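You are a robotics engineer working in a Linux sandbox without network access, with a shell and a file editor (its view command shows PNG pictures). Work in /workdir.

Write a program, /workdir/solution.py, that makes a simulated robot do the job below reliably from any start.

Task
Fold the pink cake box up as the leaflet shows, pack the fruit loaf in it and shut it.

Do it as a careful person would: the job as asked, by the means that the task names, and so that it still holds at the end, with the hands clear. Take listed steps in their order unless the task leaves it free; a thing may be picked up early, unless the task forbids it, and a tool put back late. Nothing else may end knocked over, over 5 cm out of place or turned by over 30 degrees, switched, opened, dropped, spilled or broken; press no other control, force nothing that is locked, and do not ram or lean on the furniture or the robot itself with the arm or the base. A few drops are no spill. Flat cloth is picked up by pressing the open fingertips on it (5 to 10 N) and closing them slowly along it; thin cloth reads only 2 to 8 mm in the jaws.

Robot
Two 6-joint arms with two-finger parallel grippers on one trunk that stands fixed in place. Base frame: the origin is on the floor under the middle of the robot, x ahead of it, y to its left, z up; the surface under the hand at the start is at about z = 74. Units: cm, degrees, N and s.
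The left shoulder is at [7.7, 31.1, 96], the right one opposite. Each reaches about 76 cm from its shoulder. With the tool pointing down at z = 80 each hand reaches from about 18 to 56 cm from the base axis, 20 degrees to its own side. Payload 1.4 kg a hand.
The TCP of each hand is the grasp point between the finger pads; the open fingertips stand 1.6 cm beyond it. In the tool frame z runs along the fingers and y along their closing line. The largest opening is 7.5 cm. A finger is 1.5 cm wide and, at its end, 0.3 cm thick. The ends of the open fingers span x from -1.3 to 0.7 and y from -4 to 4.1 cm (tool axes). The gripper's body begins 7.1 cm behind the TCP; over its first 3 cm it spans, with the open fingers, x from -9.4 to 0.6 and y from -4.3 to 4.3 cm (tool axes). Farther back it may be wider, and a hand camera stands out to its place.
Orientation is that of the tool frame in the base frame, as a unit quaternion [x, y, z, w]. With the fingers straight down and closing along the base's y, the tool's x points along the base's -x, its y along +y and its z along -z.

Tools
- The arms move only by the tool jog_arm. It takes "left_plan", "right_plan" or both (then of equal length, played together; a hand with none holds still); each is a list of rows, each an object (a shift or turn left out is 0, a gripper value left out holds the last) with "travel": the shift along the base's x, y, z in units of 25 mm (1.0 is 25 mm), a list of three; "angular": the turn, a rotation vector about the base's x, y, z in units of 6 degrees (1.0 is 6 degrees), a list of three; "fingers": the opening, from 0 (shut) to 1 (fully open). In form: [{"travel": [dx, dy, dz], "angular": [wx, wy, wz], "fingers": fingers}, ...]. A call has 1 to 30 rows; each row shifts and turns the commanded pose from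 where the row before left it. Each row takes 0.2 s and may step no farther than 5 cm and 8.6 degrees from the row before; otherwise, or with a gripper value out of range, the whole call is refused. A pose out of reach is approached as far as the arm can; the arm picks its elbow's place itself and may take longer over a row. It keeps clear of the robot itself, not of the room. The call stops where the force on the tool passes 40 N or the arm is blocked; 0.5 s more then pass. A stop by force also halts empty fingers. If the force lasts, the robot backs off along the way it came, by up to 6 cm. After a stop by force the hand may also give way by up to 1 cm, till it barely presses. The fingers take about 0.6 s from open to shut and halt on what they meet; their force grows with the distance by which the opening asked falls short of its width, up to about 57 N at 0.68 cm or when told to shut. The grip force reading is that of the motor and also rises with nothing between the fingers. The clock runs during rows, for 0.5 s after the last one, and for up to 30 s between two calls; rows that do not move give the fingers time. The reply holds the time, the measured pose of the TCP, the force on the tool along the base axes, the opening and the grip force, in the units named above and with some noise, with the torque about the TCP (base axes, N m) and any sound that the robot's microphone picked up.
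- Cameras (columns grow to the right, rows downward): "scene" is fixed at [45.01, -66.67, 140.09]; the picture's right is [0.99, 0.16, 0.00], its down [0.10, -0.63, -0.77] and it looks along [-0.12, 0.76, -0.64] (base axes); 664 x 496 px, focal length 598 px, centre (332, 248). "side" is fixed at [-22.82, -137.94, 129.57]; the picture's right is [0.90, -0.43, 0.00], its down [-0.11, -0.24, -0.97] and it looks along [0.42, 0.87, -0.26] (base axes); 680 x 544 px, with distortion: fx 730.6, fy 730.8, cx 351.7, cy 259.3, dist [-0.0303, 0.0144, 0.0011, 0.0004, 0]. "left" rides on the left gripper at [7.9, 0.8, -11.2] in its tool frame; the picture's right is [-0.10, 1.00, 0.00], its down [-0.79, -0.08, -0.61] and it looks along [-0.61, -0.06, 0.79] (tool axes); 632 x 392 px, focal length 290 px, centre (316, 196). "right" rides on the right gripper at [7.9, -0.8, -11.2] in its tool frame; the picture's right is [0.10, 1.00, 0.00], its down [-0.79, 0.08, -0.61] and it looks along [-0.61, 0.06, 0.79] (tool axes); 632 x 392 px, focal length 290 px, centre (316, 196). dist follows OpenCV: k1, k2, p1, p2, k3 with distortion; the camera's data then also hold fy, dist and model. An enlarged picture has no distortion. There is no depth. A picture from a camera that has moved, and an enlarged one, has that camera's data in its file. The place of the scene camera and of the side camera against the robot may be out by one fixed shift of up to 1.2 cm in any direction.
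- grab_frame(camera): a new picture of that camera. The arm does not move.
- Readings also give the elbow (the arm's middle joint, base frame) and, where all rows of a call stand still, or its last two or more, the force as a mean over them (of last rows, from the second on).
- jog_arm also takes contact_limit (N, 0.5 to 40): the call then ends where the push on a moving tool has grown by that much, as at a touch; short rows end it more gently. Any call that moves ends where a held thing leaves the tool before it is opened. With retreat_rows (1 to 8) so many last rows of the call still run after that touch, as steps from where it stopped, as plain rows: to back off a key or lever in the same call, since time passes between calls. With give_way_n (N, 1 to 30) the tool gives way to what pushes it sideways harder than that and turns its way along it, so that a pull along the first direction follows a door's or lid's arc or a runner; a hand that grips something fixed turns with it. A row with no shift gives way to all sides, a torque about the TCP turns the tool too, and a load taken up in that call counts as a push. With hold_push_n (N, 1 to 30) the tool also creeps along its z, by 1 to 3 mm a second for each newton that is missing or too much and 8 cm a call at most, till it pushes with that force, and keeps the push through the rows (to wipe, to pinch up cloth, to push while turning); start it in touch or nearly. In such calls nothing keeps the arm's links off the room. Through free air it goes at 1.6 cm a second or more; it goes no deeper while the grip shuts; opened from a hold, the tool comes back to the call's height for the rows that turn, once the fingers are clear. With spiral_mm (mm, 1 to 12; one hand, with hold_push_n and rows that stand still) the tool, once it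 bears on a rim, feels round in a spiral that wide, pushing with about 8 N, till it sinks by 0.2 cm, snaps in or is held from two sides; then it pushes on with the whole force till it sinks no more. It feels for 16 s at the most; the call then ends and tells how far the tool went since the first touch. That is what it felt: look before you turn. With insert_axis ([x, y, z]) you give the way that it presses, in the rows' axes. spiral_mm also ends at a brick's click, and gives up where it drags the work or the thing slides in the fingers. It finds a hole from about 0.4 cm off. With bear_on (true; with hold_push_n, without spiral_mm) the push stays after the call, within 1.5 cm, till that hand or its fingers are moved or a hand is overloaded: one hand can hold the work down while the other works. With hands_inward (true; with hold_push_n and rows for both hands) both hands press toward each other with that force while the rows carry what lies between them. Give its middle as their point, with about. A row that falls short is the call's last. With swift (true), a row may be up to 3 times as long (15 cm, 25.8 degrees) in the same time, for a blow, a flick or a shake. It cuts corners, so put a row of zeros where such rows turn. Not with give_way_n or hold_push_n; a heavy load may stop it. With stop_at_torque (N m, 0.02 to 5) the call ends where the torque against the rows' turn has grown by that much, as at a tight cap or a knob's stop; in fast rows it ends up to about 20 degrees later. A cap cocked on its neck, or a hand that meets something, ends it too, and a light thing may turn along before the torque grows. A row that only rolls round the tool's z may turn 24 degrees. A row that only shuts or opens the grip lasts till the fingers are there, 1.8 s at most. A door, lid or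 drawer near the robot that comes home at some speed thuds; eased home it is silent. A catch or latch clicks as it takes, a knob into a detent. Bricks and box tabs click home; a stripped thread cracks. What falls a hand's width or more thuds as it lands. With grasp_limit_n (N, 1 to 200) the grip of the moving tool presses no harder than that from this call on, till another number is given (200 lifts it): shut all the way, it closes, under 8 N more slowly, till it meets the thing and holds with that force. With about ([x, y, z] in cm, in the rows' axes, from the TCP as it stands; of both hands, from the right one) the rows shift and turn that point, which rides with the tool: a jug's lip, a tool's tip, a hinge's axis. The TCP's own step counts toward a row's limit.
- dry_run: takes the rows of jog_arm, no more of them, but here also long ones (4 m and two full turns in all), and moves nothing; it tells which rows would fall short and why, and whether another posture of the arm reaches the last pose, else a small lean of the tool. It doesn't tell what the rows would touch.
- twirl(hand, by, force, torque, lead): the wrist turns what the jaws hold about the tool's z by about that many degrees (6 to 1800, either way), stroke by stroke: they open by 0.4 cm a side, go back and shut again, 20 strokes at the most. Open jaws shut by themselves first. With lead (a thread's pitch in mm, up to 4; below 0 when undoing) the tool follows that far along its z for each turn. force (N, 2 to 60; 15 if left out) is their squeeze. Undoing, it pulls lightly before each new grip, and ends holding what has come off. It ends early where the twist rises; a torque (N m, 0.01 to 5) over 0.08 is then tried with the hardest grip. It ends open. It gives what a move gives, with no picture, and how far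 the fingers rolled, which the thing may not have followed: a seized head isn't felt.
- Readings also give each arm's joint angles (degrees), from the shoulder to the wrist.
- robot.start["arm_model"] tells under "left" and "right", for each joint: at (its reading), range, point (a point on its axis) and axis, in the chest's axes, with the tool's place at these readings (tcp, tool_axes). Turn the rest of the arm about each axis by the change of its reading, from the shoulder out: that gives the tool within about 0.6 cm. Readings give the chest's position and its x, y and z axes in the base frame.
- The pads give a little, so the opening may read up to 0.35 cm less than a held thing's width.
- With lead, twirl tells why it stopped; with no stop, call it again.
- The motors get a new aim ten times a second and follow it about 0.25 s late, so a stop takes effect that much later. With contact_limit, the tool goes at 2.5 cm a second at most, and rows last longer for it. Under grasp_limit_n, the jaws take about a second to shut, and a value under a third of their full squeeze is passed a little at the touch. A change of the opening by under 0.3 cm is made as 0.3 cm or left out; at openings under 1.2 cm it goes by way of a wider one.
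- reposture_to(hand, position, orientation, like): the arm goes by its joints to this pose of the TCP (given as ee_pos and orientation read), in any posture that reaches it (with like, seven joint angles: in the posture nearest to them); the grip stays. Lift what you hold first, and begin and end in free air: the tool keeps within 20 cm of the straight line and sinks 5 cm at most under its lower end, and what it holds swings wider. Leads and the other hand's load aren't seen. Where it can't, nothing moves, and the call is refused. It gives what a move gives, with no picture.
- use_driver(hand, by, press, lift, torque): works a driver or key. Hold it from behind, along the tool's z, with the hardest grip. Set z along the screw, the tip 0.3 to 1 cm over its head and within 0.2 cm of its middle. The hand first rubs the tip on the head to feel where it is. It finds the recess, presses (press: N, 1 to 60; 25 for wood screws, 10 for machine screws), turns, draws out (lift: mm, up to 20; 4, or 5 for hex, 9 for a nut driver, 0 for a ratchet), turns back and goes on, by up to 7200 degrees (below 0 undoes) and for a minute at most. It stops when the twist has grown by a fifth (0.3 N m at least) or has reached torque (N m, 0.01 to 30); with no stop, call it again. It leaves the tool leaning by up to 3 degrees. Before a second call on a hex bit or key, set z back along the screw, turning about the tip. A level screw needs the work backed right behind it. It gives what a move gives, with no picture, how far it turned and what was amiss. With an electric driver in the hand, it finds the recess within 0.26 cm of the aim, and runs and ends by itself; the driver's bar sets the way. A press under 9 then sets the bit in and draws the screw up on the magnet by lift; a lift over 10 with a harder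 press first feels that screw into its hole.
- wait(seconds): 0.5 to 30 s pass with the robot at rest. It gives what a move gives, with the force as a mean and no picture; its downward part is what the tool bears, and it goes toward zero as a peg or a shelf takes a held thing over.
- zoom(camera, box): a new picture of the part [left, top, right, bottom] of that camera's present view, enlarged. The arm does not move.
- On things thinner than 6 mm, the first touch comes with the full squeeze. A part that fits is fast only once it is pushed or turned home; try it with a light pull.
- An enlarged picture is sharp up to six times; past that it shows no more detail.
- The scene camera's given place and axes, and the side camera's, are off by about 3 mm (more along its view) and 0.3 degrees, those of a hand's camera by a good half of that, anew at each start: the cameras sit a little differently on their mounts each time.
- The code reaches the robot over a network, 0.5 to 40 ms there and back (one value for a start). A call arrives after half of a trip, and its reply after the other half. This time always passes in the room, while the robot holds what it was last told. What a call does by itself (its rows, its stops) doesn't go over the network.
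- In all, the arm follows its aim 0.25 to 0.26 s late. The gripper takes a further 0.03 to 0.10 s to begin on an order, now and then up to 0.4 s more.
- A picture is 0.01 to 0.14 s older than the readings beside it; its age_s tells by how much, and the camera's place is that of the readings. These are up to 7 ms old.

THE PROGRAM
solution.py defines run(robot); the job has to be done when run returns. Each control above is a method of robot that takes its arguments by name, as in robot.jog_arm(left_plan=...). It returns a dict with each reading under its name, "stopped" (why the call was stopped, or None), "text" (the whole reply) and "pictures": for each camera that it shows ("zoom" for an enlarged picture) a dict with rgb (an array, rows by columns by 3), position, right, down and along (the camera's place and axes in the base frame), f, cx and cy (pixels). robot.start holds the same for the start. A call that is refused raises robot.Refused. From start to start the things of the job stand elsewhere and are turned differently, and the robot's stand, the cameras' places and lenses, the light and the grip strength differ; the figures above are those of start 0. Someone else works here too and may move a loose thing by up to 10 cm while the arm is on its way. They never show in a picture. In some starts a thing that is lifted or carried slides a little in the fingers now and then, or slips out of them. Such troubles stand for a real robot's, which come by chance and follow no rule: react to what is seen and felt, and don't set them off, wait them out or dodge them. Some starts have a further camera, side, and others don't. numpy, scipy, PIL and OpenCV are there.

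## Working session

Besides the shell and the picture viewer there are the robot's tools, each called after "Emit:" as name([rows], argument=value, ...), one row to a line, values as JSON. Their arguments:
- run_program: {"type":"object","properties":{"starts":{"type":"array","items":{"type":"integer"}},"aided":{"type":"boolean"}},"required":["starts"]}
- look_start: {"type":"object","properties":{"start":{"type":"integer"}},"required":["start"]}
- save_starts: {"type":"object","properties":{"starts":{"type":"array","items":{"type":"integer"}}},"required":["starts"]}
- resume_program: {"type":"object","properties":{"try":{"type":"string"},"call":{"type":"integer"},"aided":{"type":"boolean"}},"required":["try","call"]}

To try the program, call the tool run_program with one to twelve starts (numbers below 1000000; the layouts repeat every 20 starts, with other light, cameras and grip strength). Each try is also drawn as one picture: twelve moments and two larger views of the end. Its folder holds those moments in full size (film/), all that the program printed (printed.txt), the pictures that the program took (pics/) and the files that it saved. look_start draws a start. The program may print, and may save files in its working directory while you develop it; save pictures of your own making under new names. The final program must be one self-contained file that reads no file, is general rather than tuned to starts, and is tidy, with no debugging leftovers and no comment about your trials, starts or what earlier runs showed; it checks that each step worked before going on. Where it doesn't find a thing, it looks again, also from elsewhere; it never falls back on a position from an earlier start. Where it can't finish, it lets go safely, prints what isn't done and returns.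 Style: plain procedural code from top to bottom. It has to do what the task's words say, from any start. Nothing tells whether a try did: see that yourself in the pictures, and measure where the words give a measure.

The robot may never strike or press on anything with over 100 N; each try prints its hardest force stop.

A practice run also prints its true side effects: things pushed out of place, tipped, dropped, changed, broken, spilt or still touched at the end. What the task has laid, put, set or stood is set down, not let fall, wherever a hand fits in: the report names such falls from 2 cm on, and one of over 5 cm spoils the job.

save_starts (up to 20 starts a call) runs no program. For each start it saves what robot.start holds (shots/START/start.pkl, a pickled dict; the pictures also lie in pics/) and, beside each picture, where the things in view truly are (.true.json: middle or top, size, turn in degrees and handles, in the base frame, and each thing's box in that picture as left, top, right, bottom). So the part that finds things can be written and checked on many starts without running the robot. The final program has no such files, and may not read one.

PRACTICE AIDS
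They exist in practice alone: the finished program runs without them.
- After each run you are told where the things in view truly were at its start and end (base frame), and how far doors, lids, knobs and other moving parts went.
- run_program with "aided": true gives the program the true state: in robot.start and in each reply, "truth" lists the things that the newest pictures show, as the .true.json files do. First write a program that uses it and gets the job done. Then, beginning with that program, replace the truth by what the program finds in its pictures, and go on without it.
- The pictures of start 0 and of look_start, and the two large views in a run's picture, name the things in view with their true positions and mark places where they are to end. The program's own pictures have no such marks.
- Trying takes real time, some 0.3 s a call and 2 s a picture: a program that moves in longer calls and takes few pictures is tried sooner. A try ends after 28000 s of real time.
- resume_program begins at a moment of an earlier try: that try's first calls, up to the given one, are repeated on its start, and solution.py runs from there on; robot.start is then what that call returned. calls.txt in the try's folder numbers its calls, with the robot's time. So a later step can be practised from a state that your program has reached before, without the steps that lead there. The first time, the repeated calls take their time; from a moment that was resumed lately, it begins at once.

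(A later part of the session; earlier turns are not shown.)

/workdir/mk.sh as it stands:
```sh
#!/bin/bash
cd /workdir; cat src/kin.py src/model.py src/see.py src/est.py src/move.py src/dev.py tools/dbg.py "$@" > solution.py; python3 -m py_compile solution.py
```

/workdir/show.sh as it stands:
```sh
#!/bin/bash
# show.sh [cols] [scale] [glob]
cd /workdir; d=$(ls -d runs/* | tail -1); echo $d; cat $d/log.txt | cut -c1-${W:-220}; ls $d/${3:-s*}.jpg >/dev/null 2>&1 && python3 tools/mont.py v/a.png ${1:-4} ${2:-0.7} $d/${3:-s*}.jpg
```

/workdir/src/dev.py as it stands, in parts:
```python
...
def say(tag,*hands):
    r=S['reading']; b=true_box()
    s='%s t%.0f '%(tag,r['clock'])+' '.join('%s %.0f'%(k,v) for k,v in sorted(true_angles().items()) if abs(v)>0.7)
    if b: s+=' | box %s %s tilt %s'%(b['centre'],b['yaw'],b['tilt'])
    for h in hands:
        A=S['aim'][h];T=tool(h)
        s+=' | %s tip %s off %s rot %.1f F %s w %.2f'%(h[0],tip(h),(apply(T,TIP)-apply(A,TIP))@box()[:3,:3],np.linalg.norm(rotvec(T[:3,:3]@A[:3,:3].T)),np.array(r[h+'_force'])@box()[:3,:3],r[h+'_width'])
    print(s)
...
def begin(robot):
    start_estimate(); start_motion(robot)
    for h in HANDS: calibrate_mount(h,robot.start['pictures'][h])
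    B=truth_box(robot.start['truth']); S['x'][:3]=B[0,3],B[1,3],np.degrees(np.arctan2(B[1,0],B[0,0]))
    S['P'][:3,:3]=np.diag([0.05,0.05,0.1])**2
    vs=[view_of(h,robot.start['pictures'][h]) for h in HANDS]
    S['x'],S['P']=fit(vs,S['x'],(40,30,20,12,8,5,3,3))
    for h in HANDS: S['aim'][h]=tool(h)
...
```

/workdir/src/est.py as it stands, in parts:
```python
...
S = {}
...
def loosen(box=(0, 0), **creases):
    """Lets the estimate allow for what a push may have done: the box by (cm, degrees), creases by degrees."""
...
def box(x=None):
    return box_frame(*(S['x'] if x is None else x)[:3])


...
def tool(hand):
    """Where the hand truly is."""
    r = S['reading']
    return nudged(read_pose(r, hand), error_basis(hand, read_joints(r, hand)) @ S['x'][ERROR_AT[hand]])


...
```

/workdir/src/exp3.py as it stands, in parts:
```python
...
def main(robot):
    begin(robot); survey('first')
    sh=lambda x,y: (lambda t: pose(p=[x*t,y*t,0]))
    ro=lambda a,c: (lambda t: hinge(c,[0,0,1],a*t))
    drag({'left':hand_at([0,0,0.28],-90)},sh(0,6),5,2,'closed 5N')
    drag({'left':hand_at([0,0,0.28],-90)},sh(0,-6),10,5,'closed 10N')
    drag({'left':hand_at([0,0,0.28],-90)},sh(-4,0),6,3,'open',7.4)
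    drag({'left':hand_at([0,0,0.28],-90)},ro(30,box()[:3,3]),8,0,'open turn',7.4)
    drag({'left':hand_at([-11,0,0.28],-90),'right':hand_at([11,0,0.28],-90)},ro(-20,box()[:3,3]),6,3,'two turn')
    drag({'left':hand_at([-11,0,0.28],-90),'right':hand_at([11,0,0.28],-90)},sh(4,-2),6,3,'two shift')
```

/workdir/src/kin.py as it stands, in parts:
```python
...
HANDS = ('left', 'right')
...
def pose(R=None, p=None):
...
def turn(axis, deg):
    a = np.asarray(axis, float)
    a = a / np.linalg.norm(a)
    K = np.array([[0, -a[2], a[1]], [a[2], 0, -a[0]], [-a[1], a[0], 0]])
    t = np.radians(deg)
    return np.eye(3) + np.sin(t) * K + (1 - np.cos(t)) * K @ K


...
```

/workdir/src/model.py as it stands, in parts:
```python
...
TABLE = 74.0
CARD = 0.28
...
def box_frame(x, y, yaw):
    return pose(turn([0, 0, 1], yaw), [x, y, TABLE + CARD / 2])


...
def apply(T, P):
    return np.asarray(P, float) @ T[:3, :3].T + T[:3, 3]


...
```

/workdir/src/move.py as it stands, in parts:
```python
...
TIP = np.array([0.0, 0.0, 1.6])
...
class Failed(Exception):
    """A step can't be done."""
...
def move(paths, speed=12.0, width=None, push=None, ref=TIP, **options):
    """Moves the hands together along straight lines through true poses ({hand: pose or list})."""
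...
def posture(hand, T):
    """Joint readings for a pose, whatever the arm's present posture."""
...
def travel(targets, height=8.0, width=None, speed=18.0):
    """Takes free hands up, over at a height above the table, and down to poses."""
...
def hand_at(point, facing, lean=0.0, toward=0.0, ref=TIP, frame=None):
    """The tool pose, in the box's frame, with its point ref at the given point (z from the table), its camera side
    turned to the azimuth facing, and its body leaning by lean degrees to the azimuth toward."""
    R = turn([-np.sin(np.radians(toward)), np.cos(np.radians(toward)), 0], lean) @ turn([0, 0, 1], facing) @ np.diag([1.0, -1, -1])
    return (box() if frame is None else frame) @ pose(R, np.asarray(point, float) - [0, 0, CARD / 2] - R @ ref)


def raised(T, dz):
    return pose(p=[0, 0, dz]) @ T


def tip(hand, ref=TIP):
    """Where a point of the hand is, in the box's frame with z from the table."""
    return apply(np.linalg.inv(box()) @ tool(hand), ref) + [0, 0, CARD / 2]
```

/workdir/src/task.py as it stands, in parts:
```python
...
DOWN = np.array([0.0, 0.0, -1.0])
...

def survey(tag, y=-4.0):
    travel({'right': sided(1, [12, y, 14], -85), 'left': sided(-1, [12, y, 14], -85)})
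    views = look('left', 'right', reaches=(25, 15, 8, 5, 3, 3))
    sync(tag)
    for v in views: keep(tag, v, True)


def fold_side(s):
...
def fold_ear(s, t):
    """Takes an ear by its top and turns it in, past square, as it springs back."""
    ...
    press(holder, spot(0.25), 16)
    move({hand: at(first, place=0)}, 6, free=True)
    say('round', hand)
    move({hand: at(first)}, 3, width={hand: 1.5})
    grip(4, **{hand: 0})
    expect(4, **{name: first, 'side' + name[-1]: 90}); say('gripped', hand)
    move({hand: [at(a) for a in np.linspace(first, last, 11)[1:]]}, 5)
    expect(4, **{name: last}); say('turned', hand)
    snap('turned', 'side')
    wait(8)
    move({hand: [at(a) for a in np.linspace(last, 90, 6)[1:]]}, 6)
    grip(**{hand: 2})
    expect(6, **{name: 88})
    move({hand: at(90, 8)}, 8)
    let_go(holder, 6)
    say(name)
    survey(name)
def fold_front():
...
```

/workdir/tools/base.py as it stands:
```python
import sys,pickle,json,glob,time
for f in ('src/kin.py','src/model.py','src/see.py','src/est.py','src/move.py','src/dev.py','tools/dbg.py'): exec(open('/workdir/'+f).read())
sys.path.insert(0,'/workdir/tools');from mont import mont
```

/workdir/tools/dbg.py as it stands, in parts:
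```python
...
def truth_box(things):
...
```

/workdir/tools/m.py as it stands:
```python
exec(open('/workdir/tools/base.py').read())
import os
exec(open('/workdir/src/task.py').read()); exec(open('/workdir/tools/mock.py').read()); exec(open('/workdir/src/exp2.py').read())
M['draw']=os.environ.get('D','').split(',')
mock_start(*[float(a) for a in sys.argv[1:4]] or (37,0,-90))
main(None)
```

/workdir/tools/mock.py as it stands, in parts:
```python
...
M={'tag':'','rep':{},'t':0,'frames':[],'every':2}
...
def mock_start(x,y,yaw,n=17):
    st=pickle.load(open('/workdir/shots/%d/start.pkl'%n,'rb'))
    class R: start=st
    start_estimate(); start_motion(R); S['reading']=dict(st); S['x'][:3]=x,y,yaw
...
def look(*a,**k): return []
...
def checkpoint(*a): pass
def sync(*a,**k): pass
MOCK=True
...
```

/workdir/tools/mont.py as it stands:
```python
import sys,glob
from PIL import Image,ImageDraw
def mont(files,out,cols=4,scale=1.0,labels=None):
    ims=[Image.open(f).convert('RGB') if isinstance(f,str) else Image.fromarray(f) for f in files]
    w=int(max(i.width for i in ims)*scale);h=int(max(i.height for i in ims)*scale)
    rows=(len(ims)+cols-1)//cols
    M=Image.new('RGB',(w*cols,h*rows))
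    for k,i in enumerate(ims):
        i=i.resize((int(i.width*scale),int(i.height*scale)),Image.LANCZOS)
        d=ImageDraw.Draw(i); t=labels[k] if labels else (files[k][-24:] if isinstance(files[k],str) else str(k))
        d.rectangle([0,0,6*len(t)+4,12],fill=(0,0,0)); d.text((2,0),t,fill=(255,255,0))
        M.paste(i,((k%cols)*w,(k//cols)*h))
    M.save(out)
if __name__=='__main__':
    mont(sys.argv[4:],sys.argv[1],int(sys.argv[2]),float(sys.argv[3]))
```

Emit:
run_program(starts=[17], aided=true)

```text
start 17: the program ran to its end; ended at 8 s after 6 calls; force stops 0; side effects: none; picture: runs/026_start17/film.png
truly, at the start (base frame, cm): pink cake box middle [37.4, 1.9, 74.1], turned -100.0 degrees; fruit loaf middle [40.1, -21.6, 75.5], turned -105.0 degrees; pink cake box inside top [37.5, 1.9, 74.3], turned -100.0 degrees; pink cake box right side middle [35.6, -8.2, 74.1], turned to -0.0 degrees (shut 90.0, open 0.0); pink cake box right back ear middle [43.2, -9.6, 74.1], turned to 0.0 degrees (shut 90.0, open 0.0); pink cake box right front ear middle [27.9, -6.8, 74.1], turned to -0.0 degrees (shut 90.0, open 0.0); pink cake box right lid wing middle [50.9, -9.6, 74.1], turned to 0.0 degrees (shut 90.0, open 0.0); cake box leaflet middle [65.9, 44.6, 87.3], turned -92.0 degrees; pink cake box back wall middle [45.1, 0.5, 74.1], turned to -0.0 degrees (shut 90.0, open 0.0); pink cake box front wall middle [29.7, 3.3, 74.1], turned to -0.0 degrees (shut 90.0, open 0.0); pink cake box lid middle [52.3, -0.7, 74.1], turned to -0.0 degrees (shut 90.0, open 0.0); pink cake box wall top middle [26.7, 3.8, 74.1], turned to -0.0 degrees (shut 90.0, open 0.0); pink cake box inner wall middle [23.8, 4.4, 74.1], turned to -0.0 degrees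 (shut 90.0, open 0.0); pink cake box lid flap middle [59.0, -1.9, 74.1], turned to -0.0 degrees (shut 90.0, open 0.0); pink cake box left front ear middle [31.6, 13.4, 74.1], turned to -0.0 degrees (shut 90.0, open 0.0); pink cake box left side middle [39.2, 12.1, 74.1], turned to -0.0 degrees (shut 90.0, open 0.0)
truly, at the end (base frame, cm): pink cake box middle [37.4, 1.9, 74.1], turned -100.0 degrees; fruit loaf middle [40.1, -21.6, 75.5], turned -105.0 degrees; pink cake box inside top [37.5, 1.9, 74.3], turned -100.0 degrees; pink cake box left side middle [39.2, 12.1, 74.1], turned to -0.0 degrees (shut 90.0, open 0.0); pink cake box front wall middle [29.7, 3.3, 74.1], turned to -0.0 degrees (shut 90.0, open 0.0); pink cake box back wall middle [45.1, 0.5, 74.1], turned to -0.0 degrees (shut 90.0, open 0.0); pink cake box left front ear middle [31.6, 13.4, 74.1], turned to -0.0 degrees (shut 90.0, open 0.0); pink cake box left back ear middle [46.8, 10.7, 74.1], turned to 0.0 degrees (shut 90.0, open 0.0); pink cake box wall top middle [26.7, 3.8, 74.1], turned to -0.0 degrees (shut 90.0, open 0.0); pink cake box right front ear middle [27.9, -6.8, 74.1], turned to -0.0 degrees (shut 90.0, open 0.0); pink cake box right side middle [35.6, -8.2, 74.1], turned to -0.0 degrees (shut 90.0, open 0.0); pink cake box inner wall middle [23.8, 4.4, 74.1], turned to -0.0 degrees (shut 90.0, open 0.0); pink cake box lid middle [52.3, -0.7, 74.1], turned to -0.0 degrees (shut 90.0, open 0.0); pink cake box right back ear middle [43.2, -9.6, 74.1], turned to 0.0 degrees (shut 90.0, open 0.0); pink cake box left lid wing middle [54.1, 8.1, 74.1], turned to 0.0 degrees (shut 90.0, open 0.0); pink cake box right lid wing middle [50.9, -9.6, 74.1], turned to 0.0 degrees (shut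 90.0, open 0.0)
truly, parts that move: pink cake box right side turns from 90 (shut) to 0 (open) degrees: -0 at the start, -0 to -0 on the way, -0 at the end; pink cake box right back ear turns from 90 (shut) to 0 (open) degrees: 0 at the start, 0 to 0 on the way, 0 at the end; pink cake box right front ear turns from 90 (shut) to 0 (open) degrees: -0 at the start, -0 to -0 on the way, -0 at the end; pink cake box right lid wing turns from 90 (shut) to 0 (open) degrees: 0 at the start, 0 to 0 on the way, 0 at the end; pink cake box back wall turns from 90 (shut) to 0 (open) degrees: -0 at the start, -0 to -0 on the way, -0 at the end; pink cake box front wall turns from 90 (shut) to 0 (open) degrees: -0 at the start, -0 to -0 on the way, -0 at the end; pink cake box lid turns from 90 (shut) to 0 (open) degrees: -0 at the start, -0 to -0 on the way, -0 at the end; pink cake box wall top turns from 90 (shut) to 0 (open) degrees: -0 at the start, -0 to -0 on the way, -0 at the end
```

```bash
cd /workdir; W=230 ./show.sh 4 0.65
```

```text
runs/026_start17
  est first: box [-0.01  0.04 -0.13] 
^^^^^^^^^^^^^^^^^^^^^^^^^^^^^^^^^^^^^^^^^^^
  File "solution.py", line 633, in travel
    follow({h: np.linspace(S['goal'][h], q, n + 1)[1:] for h, q in ends.items()},
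    ~~~~~~^^^^^^^^^^^^^^^^^^^^^^^^^^^^^^^^^^^^^^^^^^^^^^^^^^^^^^^^^^^^^^^^^^^^^^^
           {h: np.linspace(S['width'][h], w, n + 1)[1:] for h, w in (width or {}).items()}, free=True)
           ^^^^^^^^^^^^^^^^^^^^^^^^^^^^^^^^^^^^^^^^^^^^^^^^^^^^^^^^^^^^^^^^^^^^^^^^^^^^^^^^^^^^^^^^^^^
  File "solution.py", line 553, in follow
    send(commands, widths, **options)
    ~~~~^^^^^^^^^^^^^^^^^^^^^^^^^^^^^
  File "solution.py", line 709, in send
    _send(commands,widths,**o)
    ~~~~~^^^^^^^^^^^^^^^^^^^^^
  File "solution.py", line 532, in send
    raise Failed(trouble)
<run_path>.Failed: left hand out of reach, approached as far as the arm can: row 6 (row 6: the arm would meet the other arm; short by 1.7 cm and 0.0 degrees)
```

```bash
cd /workdir; cat > /tmp/p.py <<'EOF'
exec(open('/workdir/tools/opt.py').read())
mock_start(37.4,1.9,-100); M['every']=1; M['draw']=['b']
survey(''); say('a')
travel({'left':hand_at([0,0,2.28],-90)},height=4,width={'left':0}); print(M['rep']); say('b')
EOF
python3 /tmp/p.py
```

```text
a            t4  | 
{'': {'limit': (np.float64(26.13334797017656), 'lj4'), 'hands': (np.float64(1.9901120320114138), 'cyl/u+1'), 'arms': (np.float64(0.615613968811032), 'lwrist/hand'), 'ped': (np.float64(10.510055850414101), 'l'), 'table': (np.float64(6.27997748552167), 'lu+1')}}
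b            t8 hands 2.0 cyl/u+1; arms 0.6 lwrist/hand; | 
```

View /workdir/v/m.png

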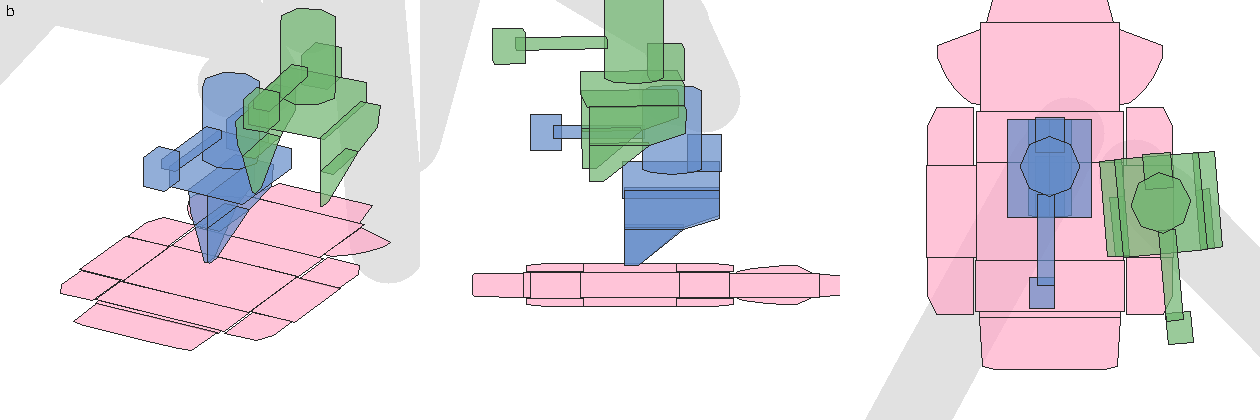

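```bash
cd /workdir; sed -i "s/    sh=lambda x,y/    travel({'right':hand_at([20,-4,14],-90)})\n    sh=lambda x,y/" src/exp3.py; ./mk.sh src/task.py src/exp3.py
```

```text
(no output)
```

Emit:
run_program(starts=[17], aided=true)

```text
start 17: the program ran to its end; ended at 60 s after 42 calls; force stops 0; side effects: none; picture: runs/027_start17/film.png
truly, at the start (base frame, cm): pink cake box middle [37.4, 1.9, 74.1], turned -100.0 degrees; fruit loaf middle [40.1, -21.6, 75.5], turned -105.0 degrees; pink cake box inside top [37.5, 1.9, 74.3], turned -100.0 degrees; pink cake box right side middle [35.6, -8.2, 74.1], turned to -0.0 degrees (shut 90.0, open 0.0); pink cake box right back ear middle [43.2, -9.6, 74.1], turned to 0.0 degrees (shut 90.0, open 0.0); pink cake box right front ear middle [27.9, -6.8, 74.1], turned to -0.0 degrees (shut 90.0, open 0.0); pink cake box right lid wing middle [50.9, -9.6, 74.1], turned to 0.0 degrees (shut 90.0, open 0.0); cake box leaflet middle [65.9, 44.6, 87.3], turned -92.0 degrees; pink cake box back wall middle [45.1, 0.5, 74.1], turned to -0.0 degrees (shut 90.0, open 0.0); pink cake box front wall middle [29.7, 3.3, 74.1], turned to -0.0 degrees (shut 90.0, open 0.0); pink cake box lid middle [52.3, -0.7, 74.1], turned to -0.0 degrees (shut 90.0, open 0.0); pink cake box wall top middle [26.7, 3.8, 74.1], turned to -0.0 degrees (shut 90.0, open 0.0); pink cake box inner wall middle [23.8, 4.4, 74.1], turned to -0.0 degrees (shut 90.0, open 0.0); pink cake box lid flap middle [59.0, -1.9, 74.1], turned to -0.0 degrees (shut 90.0, open 0.0); pink cake box left front ear middle [31.6, 13.4, 74.1], turned to -0.0 degrees (shut 90.0, open 0.0); pink cake box left side middle [39.2, 12.1, 74.1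], turned to -0.0 degrees (shut 90.0, open 0.0)
truly, at the end (base frame, cm): pink cake box middle [38.7, -1.0, 74.2], turned -113.0 degrees; fruit loaf middle [40.1, -21.6, 75.5], turned -105.0 degrees; pink cake box inside top [38.8, -1.0, 74.3], turned -113.0 degrees; pink cake box right side middle [34.6, -10.5, 74.2], turned to -0.0 degrees (shut 90.0, open 0.0); pink cake box left side middle [42.7, 8.5, 74.2], turned to -0.0 degrees (shut 90.0, open 0.0); pink cake box left back ear middle [49.8, 5.5, 74.2], turned to 0.0 degrees (shut 90.0, open 0.0); pink cake box right back ear middle [41.8, -13.5, 74.2], turned to 0.0 degrees (shut 90.0, open 0.0); pink cake box right front ear middle [27.5, -7.4, 74.2], turned to 0.0 degrees (shut 90.0, open 0.0); pink cake box left front ear middle [35.5, 11.6, 74.2], turned to 0.0 degrees (shut 90.0, open 0.0); pink cake box back wall middle [45.9, -4.0, 74.2], turned to 0.0 degrees (shut 90.0, open 0.0); pink cake box front wall middle [31.5, 2.1, 74.2], turned to 0.0 degrees (shut 90.0, open 0.0); pink cake box left lid wing middle [56.3, 1.3, 74.2], turned to 0.0 degrees (shut 90.0, open 0.0); pink cake box right lid wing middle [49.3, -15.2, 74.2], turned to 0.0 degrees (shut 90.0, open 0.0); pink cake box wall top middle [28.7, 3.3, 74.2], turned to 0.0 degrees (shut 90.0, open 0.0); pink cake box lid middle [52.6, -6.9, 74.2], turned to -0.0 degrees (shut 90.0, open 0.0); pink cake box inner wall middle [26.0, 4.4, 74.2], turned to 0.0 degrees (shut 90.0, open 0.0)
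truly, parts that move: pink cake box right side turns from 90 (shut) to 0 (open) degrees: -0 at the start, -0 to -0 on the way, -0 at the end; pink cake box right back ear turns from 90 (shut) to 0 (open) degrees: 0 at the start, 0 to 0 on the way, 0 at the end; pink cake box right front ear turns from 90 (shut) to 0 (open) degrees: -0 at the start, -0 to -0 on the way, 0 at the end; pink cake box right lid wing turns from 90 (shut) to 0 (open) degrees: 0 at the start, 0 to 0 on the way, 0 at the end; pink cake box back wall turns from 90 (shut) to 0 (open) degrees: -0 at the start, -0 to -0 on the way, 0 at the end; pink cake box front wall turns from 90 (shut) to 0 (open) degrees: -0 at the start, -0 to -0 on the way, 0 at the end; pink cake box lid turns from 90 (shut) to 0 (open) degrees: -0 at the start, -0 to -0 on the way, -0 at the end; pink cake box wall top turns from 90 (shut) to 0 (open) degrees: -0 at the start, -0 to -0 on the way, 0 at the end
```

```bash
cd /workdir; W=230 ./show.sh 4 0.65
```

```text
runs/027_start17
  est first: box [-0.01  0.04 -0.13] 
closed 5N box moved [-0.17  2.88 -1.61]
    left tip moved [0.26 5.66 0.15] card there [-0.16  2.88  0.  ] lag [ 0.23 -0.1   0.02] rot [-0.75 -0.06  0.11]
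    after lift [-0.    0.01  0.04]
closed 10N box moved [ 0.31 -4.61  1.7 ]
    left tip moved [ 0.3  -6.12  0.07] card there [ 0.31 -4.61  0.  ] lag [ 0.28 -0.11 -0.14] rot [-0.65 -0.36 -0.08]
    after lift [-0.01 -0.17  0.06]
open box moved [-2.21  0.18 -0.02]
    left tip moved [-4.02  0.11  0.18] card there [-2.21  0.18  0.  ] lag [0.13 0.13 0.04] rot [-0.35  0.29  0.23]
    after lift [-0.01 -0.    0.04]
open turn box moved [0. 0. 0.]
    left tip moved [-1.5  -0.3   0.21] card there [-0. -0.  0.] lag [-1.37 -0.1   0.06] rot [ 0.64  1.75 26.94]
    after lift [0.19 0.07 0.17]
two turn box moved [  0.22   0.11 -12.87]
    left tip moved [ 3.64 -1.5   0.  ] card there [ 2.58 -0.59  0.  ] lag [ 0.1  -0.26 -0.11] rot [ -0.52  -0.31 -19.13]
    right tip moved [-3.33  1.34 -0.02] card there [-2.17  0.81  0.  ] lag [ 0.23 -0.06 -0.02] rot [  0.67  -0.23 -19.64]
    after lift [0. 0. 0.]
two shift box moved [ 2.95 -1.37 -0.34]
    left tip moved [ 4.07 -1.99 -0.01] card there [ 3.01 -1.4   0.  ] lag [ 0.08 -0.2  -0.13] rot [ 0.32 -0.24 -0.11]
    right tip moved [ 4.07 -1.88 -0.02] card there [ 2.89 -1.34  0.  ] lag [ 0.08  0.1  -0.03] rot [ 0.13 -0.17 -0.23]
    after lift [ 0.01  0.   -0.01]
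```

```bash
cd /workdir; cat > src/exp3.py <<'EOF'
def tb(): 
    B=truth_box(S['reading']['truth']); return np.array([B[0,3],B[1,3],np.degrees(np.arctan2(B[1,0],B[0,0]))])
def main(robot):
    begin(robot); h='left'
    W=lambda x,y,z,f=180: hand_at([x,y,z],f,frame=pose(p=[0,0,TABLE+CARD/2]))
    c=box()[:2,3]
    travel({h:W(c[0]-2,c[1],12),'right':W(30,-28,20)})
    look('left',reaches=(25,15,8,5,3,3)); sync('a')
    for f,ff,v,sg in ((10,5,4,1),(18,8,4,-1),(10,5,12,1)):
        p=box()[:2,3]+[-2,0]
        travel({h:W(*p,2)},width={h:0},height=3)
        T=W(*p,0.28); move({h:[T,T]},3,push={h:[0*DOWN,f*DOWN]})
        out=[]
        for i in range(1,5):
            b0=tb(); t0=apply(tool(h),TIP)
            move({h:W(p[0],p[1]+sg*1.5*i,0.28)},v,push={h:f*DOWN+[0,sg*ff,0]})
            t1=apply(tool(h),TIP); out.append('%.2f/%.2f z%.2f lag%.2f'%(sg*(tb()-b0)[1],sg*(t1-t0)[1],t1[2]-TABLE,sg*(t1-apply(S['aim'][h],TIP))[1]))
        print(f,ff,v,out)
        move({h:[S['aim'][h],raised(S['aim'][h],3)]},8); S['x'][:3]=tb()
    look('left'); sync('b')
    fc=min((0,180),key=lambda f:posture(h,hand_at([4.2,-3.5,2],f)) is None or abs(posture(h,hand_at([4.2,-3.5,2],f))[5])/200)
    ref=TIP+[0,-3.85 if fc==0 else 3.85,0]
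    Q=lambda y,z: hand_at([4.2,y,z],fc,6,90,ref)
    travel({h:Q(-3.7,2)},width={h:7.4},height=3)
    move({h:[Q(-3.7,0.28)]*2},3,push={h:[0*DOWN,4*DOWN]},ref=ref)
    out=[]
    for y in np.arange(-4.0,-5.6,-0.3):
        b0=tb(); move({h:Q(y,0.28)},2,push={h:4*DOWN},ref=ref); out.append('%.2f z%.2f b%.2f'%(*tip(h,ref)[1:],np.linalg.norm((tb()-b0)[:2])))
    print('slot',out)
    move({h:[S['aim'][h],raised(S['aim'][h],3)]},8)
EOF
./mk.sh src/task.py src/exp3.py
```

```text
(no output)
```

Emit:
run_program(starts=[3,14,10], aided=true)

```text
start 3: the program ran to its end; ended at 45 s after 33 calls; force stops 0; side effects: none; picture: runs/028_start3/film.png
truly, at the start (base frame, cm): pink cake box middle [32.2, 19.6, 74.1], turned -97.0 degrees; fruit loaf middle [32.7, -8.4, 75.5], turned 124.0 degrees; pink cake box inside top [32.3, 19.6, 74.3], turned -97.0 degrees; pink cake box left side middle [33.3, 29.8, 74.1], turned to -0.0 degrees (shut 90.0, open 0.0); pink cake box left front ear middle [25.6, 30.7, 74.1], turned to -0.0 degrees (shut 90.0, open 0.0); pink cake box front wall middle [24.4, 20.5, 74.1], turned to -0.0 degrees (shut 90.0, open 0.0); pink cake box right side middle [31.0, 9.3, 74.1], turned to -0.0 degrees (shut 90.0, open 0.0); pink cake box wall top middle [21.4, 20.8, 74.1], turned to -0.0 degrees (shut 90.0, open 0.0); pink cake box right front ear middle [23.3, 10.2, 74.1], turned to -0.0 degrees (shut 90.0, open 0.0); pink cake box left back ear middle [41.0, 28.9, 74.1], turned to 0.0 degrees (shut 90.0, open 0.0); pink cake box inner wall middle [18.5, 21.2, 74.1], turned to -0.0 degrees (shut 90.0, open 0.0); pink cake box back wall middle [39.9, 18.7, 74.1], turned to -0.0 degrees (shut 90.0, open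 0.0); pink cake box right back ear middle [38.7, 8.5, 74.1], turned to 0.0 degrees (shut 90.0, open 0.0); pink cake box left lid wing middle [48.4, 26.8, 74.1], turned to 0.0 degrees (shut 90.0, open 0.0); pink cake box lid middle [47.2, 17.9, 74.1], turned to -0.0 degrees (shut 90.0, open 0.0); pink cake box right lid wing middle [46.4, 8.9, 74.1], turned to 0.0 degrees (shut 90.0, open 0.0)
truly, at the end (base frame, cm): pink cake box middle [32.0, 22.9, 74.2], turned -108.0 degrees; fruit loaf middle [32.7, -8.4, 75.5], turned 124.0 degrees; pink cake box inside top [32.2, 22.8, 74.3], turned -108.0 degrees; pink cake box front wall middle [24.6, 25.3, 74.2], turned to 0.0 degrees (shut 90.0, open 0.0); pink cake box wall top middle [21.8, 26.3, 74.2], turned to 0.0 degrees (shut 90.0, open 0.0); pink cake box right front ear middle [21.4, 15.5, 74.2], turned to 0.0 degrees (shut 90.0, open 0.0); pink cake box right side middle [28.8, 13.1, 74.2], turned to 0.1 degrees (shut 90.0, open 0.0); pink cake box left front ear middle [27.9, 35.1, 74.2], turned to 0.0 degrees (shut 90.0, open 0.0); pink cake box back wall middle [39.5, 20.4, 74.2], turned to 0.0 degrees (shut 90.0, open 0.0); pink cake box left side middle [35.3, 32.7, 74.2], turned to 0.2 degrees (shut 90.0, open 0.0); pink cake box right back ear middle [36.2, 10.6, 74.2], turned to 0.0 degrees (shut 90.0, open 0.0); pink cake box left back ear middle [42.6, 30.2, 74.2], turned to 0.5 degrees (shut 90.0, open 0.0); pink cake box lid middle [46.4, 18.1, 74.2], turned to -0.0 degrees (shut 90.0, open 0.0); pink cake box right lid wing middle [43.8, 9.5, 74.2], turned to 0.0 degrees (shut 90.0, open 0.0); pink cake box left lid wing middle [49.5, 26.6, 74.2], turned to 0.0 degrees (shut 90.0, open 0.0);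 pink cake box lid flap middle [52.9, 15.9, 74.2], turned to 0.0 degrees (shut 90.0, open 0.0)
truly, parts that move: pink cake box left side turns from 90 (shut) to 0 (open) degrees: -0 at the start, -0 to 0.2 on the way, 0.2 at the end; pink cake box left front ear turns from 90 (shut) to 0 (open) degrees: -0 at the start, -0 to -0 on the way, 0 at the end; pink cake box front wall turns from 90 (shut) to 0 (open) degrees: -0 at the start, -0 to -0 on the way, 0 at the end; pink cake box right side turns from 90 (shut) to 0 (open) degrees: -0 at the start, -0 to 0.1 on the way, 0.1 at the end; pink cake box wall top turns from 90 (shut) to 0 (open) degrees: -0 at the start, -0 to -0 on the way, 0 at the end; pink cake box right front ear turns from 90 (shut) to 0 (open) degrees: -0 at the start, -0 to -0 on the way, 0 at the end; pink cake box left back ear turns from 90 (shut) to 0 (open) degrees: 0 at the start, 0 to 0.7 on the way, 0.5 at the end; pink cake box inner wall turns from 90 (shut) to 0 (open) degrees: -0 at the start, -0 to -0 on the way, 0 at the end

start 14: the program ran to its end; ended at 51 s after 42 calls; force stops 0; side effects: none; picture: runs/028_start14/film.png
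truly, at the start (base frame, cm): pink cake box middle [36.1, 15.7, 74.1], turned -2.0 degrees; fruit loaf middle [31.9, -8.1, 75.5], turned 22.0 degrees; pink cake box inside top [36.1, 15.9, 74.3], turned -2.0 degrees; pink cake box inner wall middle [35.6, 2.0, 74.1], turned to 0.0 degrees (shut 90.0, open 0.0); pink cake box back wall middle [36.4, 23.6, 74.1], turned to -0.0 degrees (shut 90.0, open 0.0); pink cake box left back ear middle [26.1, 23.9, 74.1], turned to 0.0 degrees (shut 90.0, open 0.0); pink cake box left front ear middle [25.5, 8.4, 74.1], turned to -0.0 degrees (shut 90.0, open 0.0); pink cake box wall top middle [35.7, 4.9, 74.1], turned to -0.0 degrees (shut 90.0, open 0.0); pink cake box lid middle [36.7, 30.8, 74.1], turned to -0.0 degrees (shut 90.0, open 0.0); pink cake box left lid wing middle [27.7, 31.4, 74.1], turned to 0.0 degrees (shut 90.0, open 0.0); pink cake box left side middle [25.8, 16.1, 74.1], turned to -0.0 degrees (shut 90.0, open 0.0); pink cake box front wall middle [35.8, 7.9, 74.1], turned to -0.0 degrees (shut 90.0, open 0.0); pink cake box right back ear middle [46.7, 23.1, 74.1], turned to 0.0 degrees (shut 90.0, open 0.0); pink cake box lid flap middle [36.9, 37.7, 74.1], turned to -0.0 degrees (shut 90.0, open 0.0); pink cake box right lid wing middle [45.7, 30.7, 74.1], turned to 0.0 degrees (shut 90.0, open 0.0); pink cake box right side middle [46.4, 15.3, 74.1], turned to -0.0 degrees (shut 90.0, open 0.0)
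truly, at the end (base frame, cm): pink cake box middle [36.3, 19.6, 74.2], turned -5.0 degrees; fruit loaf middle [31.9, -8.1, 75.5], turned 22.0 degrees; pink cake box inside top [36.4, 19.8, 74.3], turned -5.0 degrees; pink cake box front wall middle [35.7, 11.8, 74.2], turned to 0.0 degrees (shut 90.0, open 0.0); pink cake box wall top middle [35.4, 8.9, 74.2], turned to -0.0 degrees (shut 90.0, open 0.0); pink cake box right front ear middle [45.9, 11.0, 74.2], turned to 0.0 degrees (shut 90.0, open 0.0); pink cake box inner wall middle [35.1, 5.9, 74.2], turned to -0.0 degrees (shut 90.0, open 0.0); pink cake box right side middle [46.6, 18.7, 74.2], turned to 0.0 degrees (shut 90.0, open 0.0); pink cake box left front ear middle [25.4, 12.8, 74.2], turned to 0.0 degrees (shut 90.0, open 0.0); pink cake box back wall middle [37.0, 27.4, 74.2], turned to -0.0 degrees (shut 90.0, open 0.0); pink cake box left side middle [26.1, 20.5, 74.2], turned to 0.1 degrees (shut 90.0, open 0.0); pink cake box right back ear middle [47.3, 26.5, 74.2], turned to 0.1 degrees (shut 90.0, open 0.0); pink cake box left back ear middle [26.8, 28.3, 74.2], turned to 0.2 degrees (shut 90.0, open 0.0); pink cake box lid middle [37.7, 34.7, 74.2], turned to 0.0 degrees (shut 90.0, open 0.0); pink cake box right lid wing middle [46.7, 34.1, 74.2], turned to 0.0 degrees (shut 90.0, open 0.0); pink cake box left lid wing middle [28.7, 35.7, 74.2], turned to 0.0 degrees (shut 90.0, open 0.0)
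truly, parts that move: pink cake box inner wall turns from 90 (shut) to 0 (open) degrees: 0 at the start, 0 to 0 on the way, -0 at the end; pink cake box back wall turns from 90 (shut) to 0 (open) degrees: -0 at the start, -0 to -0 on the way, -0 at the end; pink cake box left back ear turns from 90 (shut) to 0 (open) degrees: 0 at the start, 0 to 0.2 on the way, 0.2 at the end; pink cake box left front ear turns from 90 (shut) to 0 (open) degrees: -0 at the start, -0 to -0 on the way, 0 at the end; pink cake box wall top turns from 90 (shut) to 0 (open) degrees: -0 at the start, -0 to -0 on the way, -0 at the end; pink cake box lid turns from 90 (shut) to 0 (open) degrees: -0 at the start, -0 to -0 on the way, 0 at the end; pink cake box left lid wing turns from 90 (shut) to 0 (open) degrees: 0 at the start, 0 to 0 on the way, 0 at the end; pink cake box left side turns from 90 (shut) to 0 (open) degrees: -0 at the start, -0 to 0.1 on the way, 0.1 at the end

start 10: the program ran to its end; ended at 51 s after 42 calls; force stops 0; side effects: none; picture: runs/028_start10/film.png
truly, at the start (base frame, cm): pink cake box middle [42.2, 12.1, 74.1], turned -116.0 degrees; fruit loaf middle [39.1, -9.3, 75.5], turned -171.0 degrees; pink cake box inside top [42.4, 12.0, 74.3], turned -116.0 degrees; pink cake box wall top middle [32.5, 16.8, 74.1], turned to -0.0 degrees (shut 90.0, open 0.0); pink cake box inner wall middle [29.8, 18.0, 74.1], turned to 0.0 degrees (shut 90.0, open 0.0); pink cake box front wall middle [35.2, 15.5, 74.1], turned to -0.0 degrees (shut 90.0, open 0.0); pink cake box left front ear middle [39.7, 24.7, 74.1], turned to -0.0 degrees (shut 90.0, open 0.0); pink cake box left side middle [46.7, 21.4, 74.1], turned to -0.0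 degrees (shut 90.0, open 0.0); pink cake box right front ear middle [30.7, 6.1, 74.1], turned to -0.0 degrees (shut 90.0, open 0.0); pink cake box right side middle [37.7, 2.8, 74.1], turned to -0.0 degrees (shut 90.0, open 0.0); pink cake box back wall middle [49.3, 8.7, 74.1], turned to -0.0 degrees (shut 90.0, open 0.0); pink cake box left back ear middle [53.7, 18.0, 74.1], turned to 0.0 degrees (shut 90.0, open 0.0); pink cake box right back ear middle [44.7, -0.6, 74.1], turned to 0.0 degrees (shut 90.0, open 0.0); pink cake box lid middle [55.8, 5.5, 74.1], turned to -0.0 degrees (shut 90.0, open 0.0); pink cake box left lid wing middle [59.9, 13.5, 74.1], turned to 0.0 degrees (shut 90.0, open 0.0); pink cake box right lid wing middle [52.1, -2.7, 74.1], turned to 0.0 degrees (shut 90.0, open 0.0)
truly, at the end (base frame, cm): pink cake box middle [41.9, 17.0, 74.2], turned -121.0 degrees; fruit loaf middle [39.1, -9.3, 75.5], turned -171.0 degrees; pink cake box inside top [42.0, 17.0, 74.3], turned -121.0 degrees; pink cake box front wall middle [35.2, 21.1, 74.2], turned to 0.0 degrees (shut 90.0, open 0.0); pink cake box wall top middle [32.6, 22.6, 74.2], turned to -0.0 degrees (shut 90.0, open 0.0); pink cake box right front ear middle [30.0, 12.2, 74.2], turned to 0.0 degrees (shut 90.0, open 0.0); pink cake box inner wall middle [30.1, 24.1, 74.2], turned to -0.0 degrees (shut 90.0, open 0.0); pink cake box right side middle [36.6, 8.2, 74.2], turned to 0.1 degrees (shut 90.0, open 0.0); pink cake box left front ear middle [40.5, 29.9, 74.2], turned to 0.0 degrees (shut 90.0, open 0.0); pink cake box back wall middle [48.6, 13.0, 74.2], turned to -0.0 degrees (shut 90.0, open 0.0); pink cake box left side middle [47.2, 25.9, 74.2], turned to 0.0 degrees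 (shut 90.0, open 0.0); pink cake box right back ear middle [43.3, 4.2, 74.2], turned to 0.0 degrees (shut 90.0, open 0.0); pink cake box left back ear middle [53.8, 21.9, 74.2], turned to 0.1 degrees (shut 90.0, open 0.0); pink cake box lid middle [54.9, 9.3, 74.2], turned to -0.0 degrees (shut 90.0, open 0.0); pink cake box right lid wing middle [50.5, 1.4, 74.2], turned to 0.0 degrees (shut 90.0, open 0.0); pink cake box left lid wing middle [59.7, 16.9, 74.2], turned to 0.0 degrees (shut 90.0, open 0.0)
truly, parts that move: pink cake box wall top turns from 90 (shut) to 0 (open) degrees: -0 at the start, -0 to -0 on the way, -0 at the end; pink cake box inner wall turns from 90 (shut) to 0 (open) degrees: 0 at the start, 0 to 0 on the way, -0 at the end; pink cake box front wall turns from 90 (shut) to 0 (open) degrees: -0 at the start, -0 to -0 on the way, 0 at the end; pink cake box left front ear turns from 90 (shut) to 0 (open) degrees: -0 at the start, -0 to -0 on the way, 0 at the end; pink cake box left side turns from 90 (shut) to 0 (open) degrees: -0 at the start, -0 to -0 on the way, 0 at the end; pink cake box right front ear turns from 90 (shut) to 0 (open) degrees: -0 at the start, -0 to -0 on the way, 0 at the end; pink cake box right side turns from 90 (shut) to 0 (open) degrees: -0 at the start, -0 to 0.1 on the way, 0.1 at the end; pink cake box back wall turns from 90 (shut) to 0 (open) degrees: -0 at the start, -0 to -0 on the way, -0 at the end
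```

```bash
cd /workdir; for d in $(ls -d runs/* | tail -3); do echo $d; cat $d/log.txt | cut -c1-200; done
```

```text
runs/028_start10
  est a: box [ 0.   -0.03  0.23] 
10 5 4 ['0.87/1.40 z0.30 lag0.08', '1.24/1.52 z0.30 lag0.10', '1.24/1.49 z0.32 lag0.09', '1.26/1.50 z0.32 lag0.09']
18 8 4 ['0.35/0.79 z0.19 lag-0.81', '1.10/1.30 z0.21 lag-1.01', '1.24/1.44 z0.20 lag-1.07', '1.33/1.52 z0.24 lag-1.05']
10 5 12 ['0.88/1.29 z0.33 lag0.11', '1.09/1.37 z0.32 lag-0.03', '1.31/1.70 z0.31 lag0.17', '0.99/1.37 z0.31 lag0.04']
  est b: box [-0.01 -0.02 -0.04] 
slot ['-3.90 z0.29 b0.00', '-3.92 z0.30 b0.00', '-3.95 z0.31 b0.00', '-3.97 z0.31 b0.01', '-4.21 z0.34 b0.06', '-4.95 z0.05 b0.49']
runs/028_start14
  est a: box [ 0.    0.03 -0.2 ] 
10 5 4 ['1.08/1.79 z0.40 lag0.56', '1.21/1.33 z0.40 lag0.38', '1.26/1.54 z0.42 lag0.42', '1.23/1.47 z0.38 lag0.39']
18 8 4 ['0.23/0.65 z0.29 lag-1.09', '1.30/1.38 z0.28 lag-1.20', '1.28/1.34 z0.32 lag-1.36', '1.38/1.62 z0.30 lag-1.24']
10 5 12 ['0.66/1.05 z0.38 lag0.08', '1.12/1.55 z0.41 lag0.14', '1.03/1.56 z0.40 lag0.19', '1.00/1.52 z0.40 lag0.22']
  est b: box [-0.01 -0.05  0.43] 
slot ['-3.69 z0.25 b0.00', '-3.70 z0.27 b0.01', '-3.73 z0.26 b0.00', '-3.77 z0.27 b0.00', '-3.96 z0.25 b0.11', '-4.20 z0.29 b0.14']
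runs/028_start3
  est a: box [-0.05 -0.01  0.53] 
10 5 4 ['0.82/1.53 z0.52 lag0.36', '0.75/1.28 z0.49 lag0.13', '0.82/1.57 z0.49 lag0.20', '0.71/1.37 z0.47 lag0.07']
18 8 4 ['0.28/0.72 z0.42 lag-0.96', '1.15/1.22 z0.42 lag-1.25', '1.08/1.20 z0.42 lag-1.55', '1.25/1.33 z0.44 lag-1.72']
10 5 12 ['0.85/1.12 z0.51 lag0.19', '1.20/1.42 z0.47 lag0.10', '1.22/1.36 z0.47 lag-0.04', '1.14/1.39 z0.47 lag-0.14']
  est b: box [ 0.04 -0.03 -0.31] 
^^^^^^^^^^^^^^^^^^^^^^^^^^^^^^^^^^^^^^
  File "solution.py", line 633, in travel
    follow({h: np.linspace(S['goal'][h], q, n + 1)[1:] for h, q in ends.items()},
    ~~~~~~^^^^^^^^^^^^^^^^^^^^^^^^^^^^^^^^^^^^^^^^^^^^^^^^^^^^^^^^^^^^^^^^^^^^^^^
           {h: np.linspace(S['width'][h], w, n + 1)[1:] for h, w in (width or {}).items()}, free=True)
           ^^^^^^^^^^^^^^^^^^^^^^^^^^^^^^^^^^^^^^^^^^^^^^^^^^^^^^^^^^^^^^^^^^^^^^^^^^^^^^^^^^^^^^^^^^^
  File "solution.py", line 553, in follow
    send(commands, widths, **options)
    ~~~~^^^^^^^^^^^^^^^^^^^^^^^^^^^^^
  File "solution.py", line 709, in send
    _send(commands,widths,**o)
    ~~~~~^^^^^^^^^^^^^^^^^^^^^
  File "solution.py", line 532, in send
    raise Failed(trouble)
<run_path>.Failed: left hand out of reach, approached as far as the arm can: row 23 (row 23: the arm would meet the robot's body; short by 0.3 cm and 5.0 degrees)
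```

```bash
cd /workdir
python3 - <<'EOF'
s=open('/workdir/src/task.py').read()
s=s.replace("def survey(tag",'''def wrap(deg):
    return (deg + 180) % 360 - 180


def over(x, y, z, facing=180.0, lean=0.0, toward=0.0):
    """hand_at in the base frame."""
    return hand_at([x, y, z], facing, lean, toward, frame=pose(p=[0, 0, TABLE + CARD / 2]))


def slide(tracks, force=13.0):
    """Presses shut fingertips on the card and drags it: {hand: points on the table}."""
    travel({h: over(*t[0], 2) for h, t in tracks.items()}, 5, width={h: 0 for h in tracks})
    move({h: [over(*t[0], CARD)] * 2 for h, t in tracks.items()}, 3, push={h: [0 * DOWN, force * DOWN] for h in tracks})
    paths, pushes = {}, {}
    for h, t in tracks.items():
        d = np.diff(t, axis=0)
        pull = np.c_[0.56 * d / np.maximum(np.linalg.norm(d, axis=1), 0.05)[:, None], -np.ones(len(d))] * force
        paths[h], pushes[h] = [over(*p, CARD) for p in t], np.vstack([pull[0], pull])
    move(paths, 7, push=pushes)
    move({h: [S['aim'][h], S['aim'][h], raised(S['aim'][h], 4)] for h in tracks}, 8, push={h: [force / 2 * DOWN, 0 * DOWN, 0 * DOWN] for h in tracks})


def place_blank(goal):
    """Drags the flat blank to where both hands can work on it, turning it well away from the things around."""
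    middle = np.array([0, 3.0, 0])
    for _ in range(10):
        here, yaw = apply(box(), middle)[:2], S['x'][2]
        spin = wrap(goal[2] - yaw)
        there = np.array([38.0, 2.0]) if abs(spin) > 35 else apply(box_frame(*goal), middle)[:2]
        if abs(spin) < 3 and np.linalg.norm(there - here) < 1:
            return
        if here[1] > 9:
            spin, there = 0.0, np.array([38.0, 2.0])
            start = box()[:2, 3]
            travel({'right': over(32, -26, 14)})
            slide({'left': np.linspace(start, start + (there - here) / 0.9, 5)})
        else:
            spin = np.clip(spin, -50, 50)
            lead = np.radians(spin / 0.8)
            centre = box()[:2, 3]
            steps = np.linspace(0, 1, 7)[:, None]
            arm = lambda s: (centre - here) @ [1, 1j] + s * 10.5j * np.exp(-0.5j * lead)
            tracks = {h: here + steps * (there - here) / 0.85 + (arm(s) * np.exp(1j * lead * steps)).view(float)
                      for h, s in zip(HANDS, (1, -1))}
            slide(tracks)
        S['x'][:3] = *(there - turn([0, 0, 1], yaw + spin)[:2, :2] @ middle[:2]), yaw + spin
        loosen((0.3 + 0.12 * np.linalg.norm(there - here), 2 + 0.2 * abs(spin) + 0.4 * np.linalg.norm(there - here)))
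        travel({'left': over(box()[0, 3], box()[1, 3] + 12, 16), 'right': over(box()[0, 3], box()[1, 3] - 12, 16)})
        look('left', 'right', reaches=(70, 50, 35, 25, 15, 8, 5, 3, 3)); sync('slid')
    raise Failed('the blank does not come to the working place')


def survey(tag''')
open('/workdir/src/task.py','w').write(s)
EOF
cat > src/exp2.py <<'EOF'
def main(robot):
    if not MOCK: begin(robot)
    survey('first')
    place_blank((39.5,0,-90))
    for s in (1,-1): fold_side(s)
    for s in (1,-1): fold_ear(s,-1)
    checkpoint('ears')
    fold_front()
EOF
sed -i "s/snap('turned', 'side')/pass/; s/    for v in views: keep(tag, v, True)/    if tag == 'front':\n        for v in views: keep(tag, v, True)/" src/task.py
python3 tools/m.py 37.4 1.9 -100 | grep -E ";|Fail"; ./mk.sh src/task.py src/exp2.py
```

```text
up           t32 Chands 3.5 rail/f+1; | lf+1/base -0.1
above        t196 ped 2.0 r; | 
down         t203 ped 1.8 r; Cped 1.6 r; | lf+1/base -0.1
in           t204 ped 2.0 r; Cped 2.4 r; | lf+1/base -0.1, rf+1/inner -0.0
up           t210 ped 2.4 r; | lf+1/base -0.1
top10        t215 Carms 3.2 lfore/hand; | lf+1/base -0.1, rf+1/inner -0.1
top25        t216 Carms 3.2 lfore/hand; | lf+1/base -0.1, rf+1/inner -0.1
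top45        t217 Carms 3.3 lfore/hand; | lf+1/base -0.1, rf+1/inner -0.1
open         t228 hands 1.2 rail/rail; Chands 3.0 rail/u-1; | rf-1/inner 0.3
```

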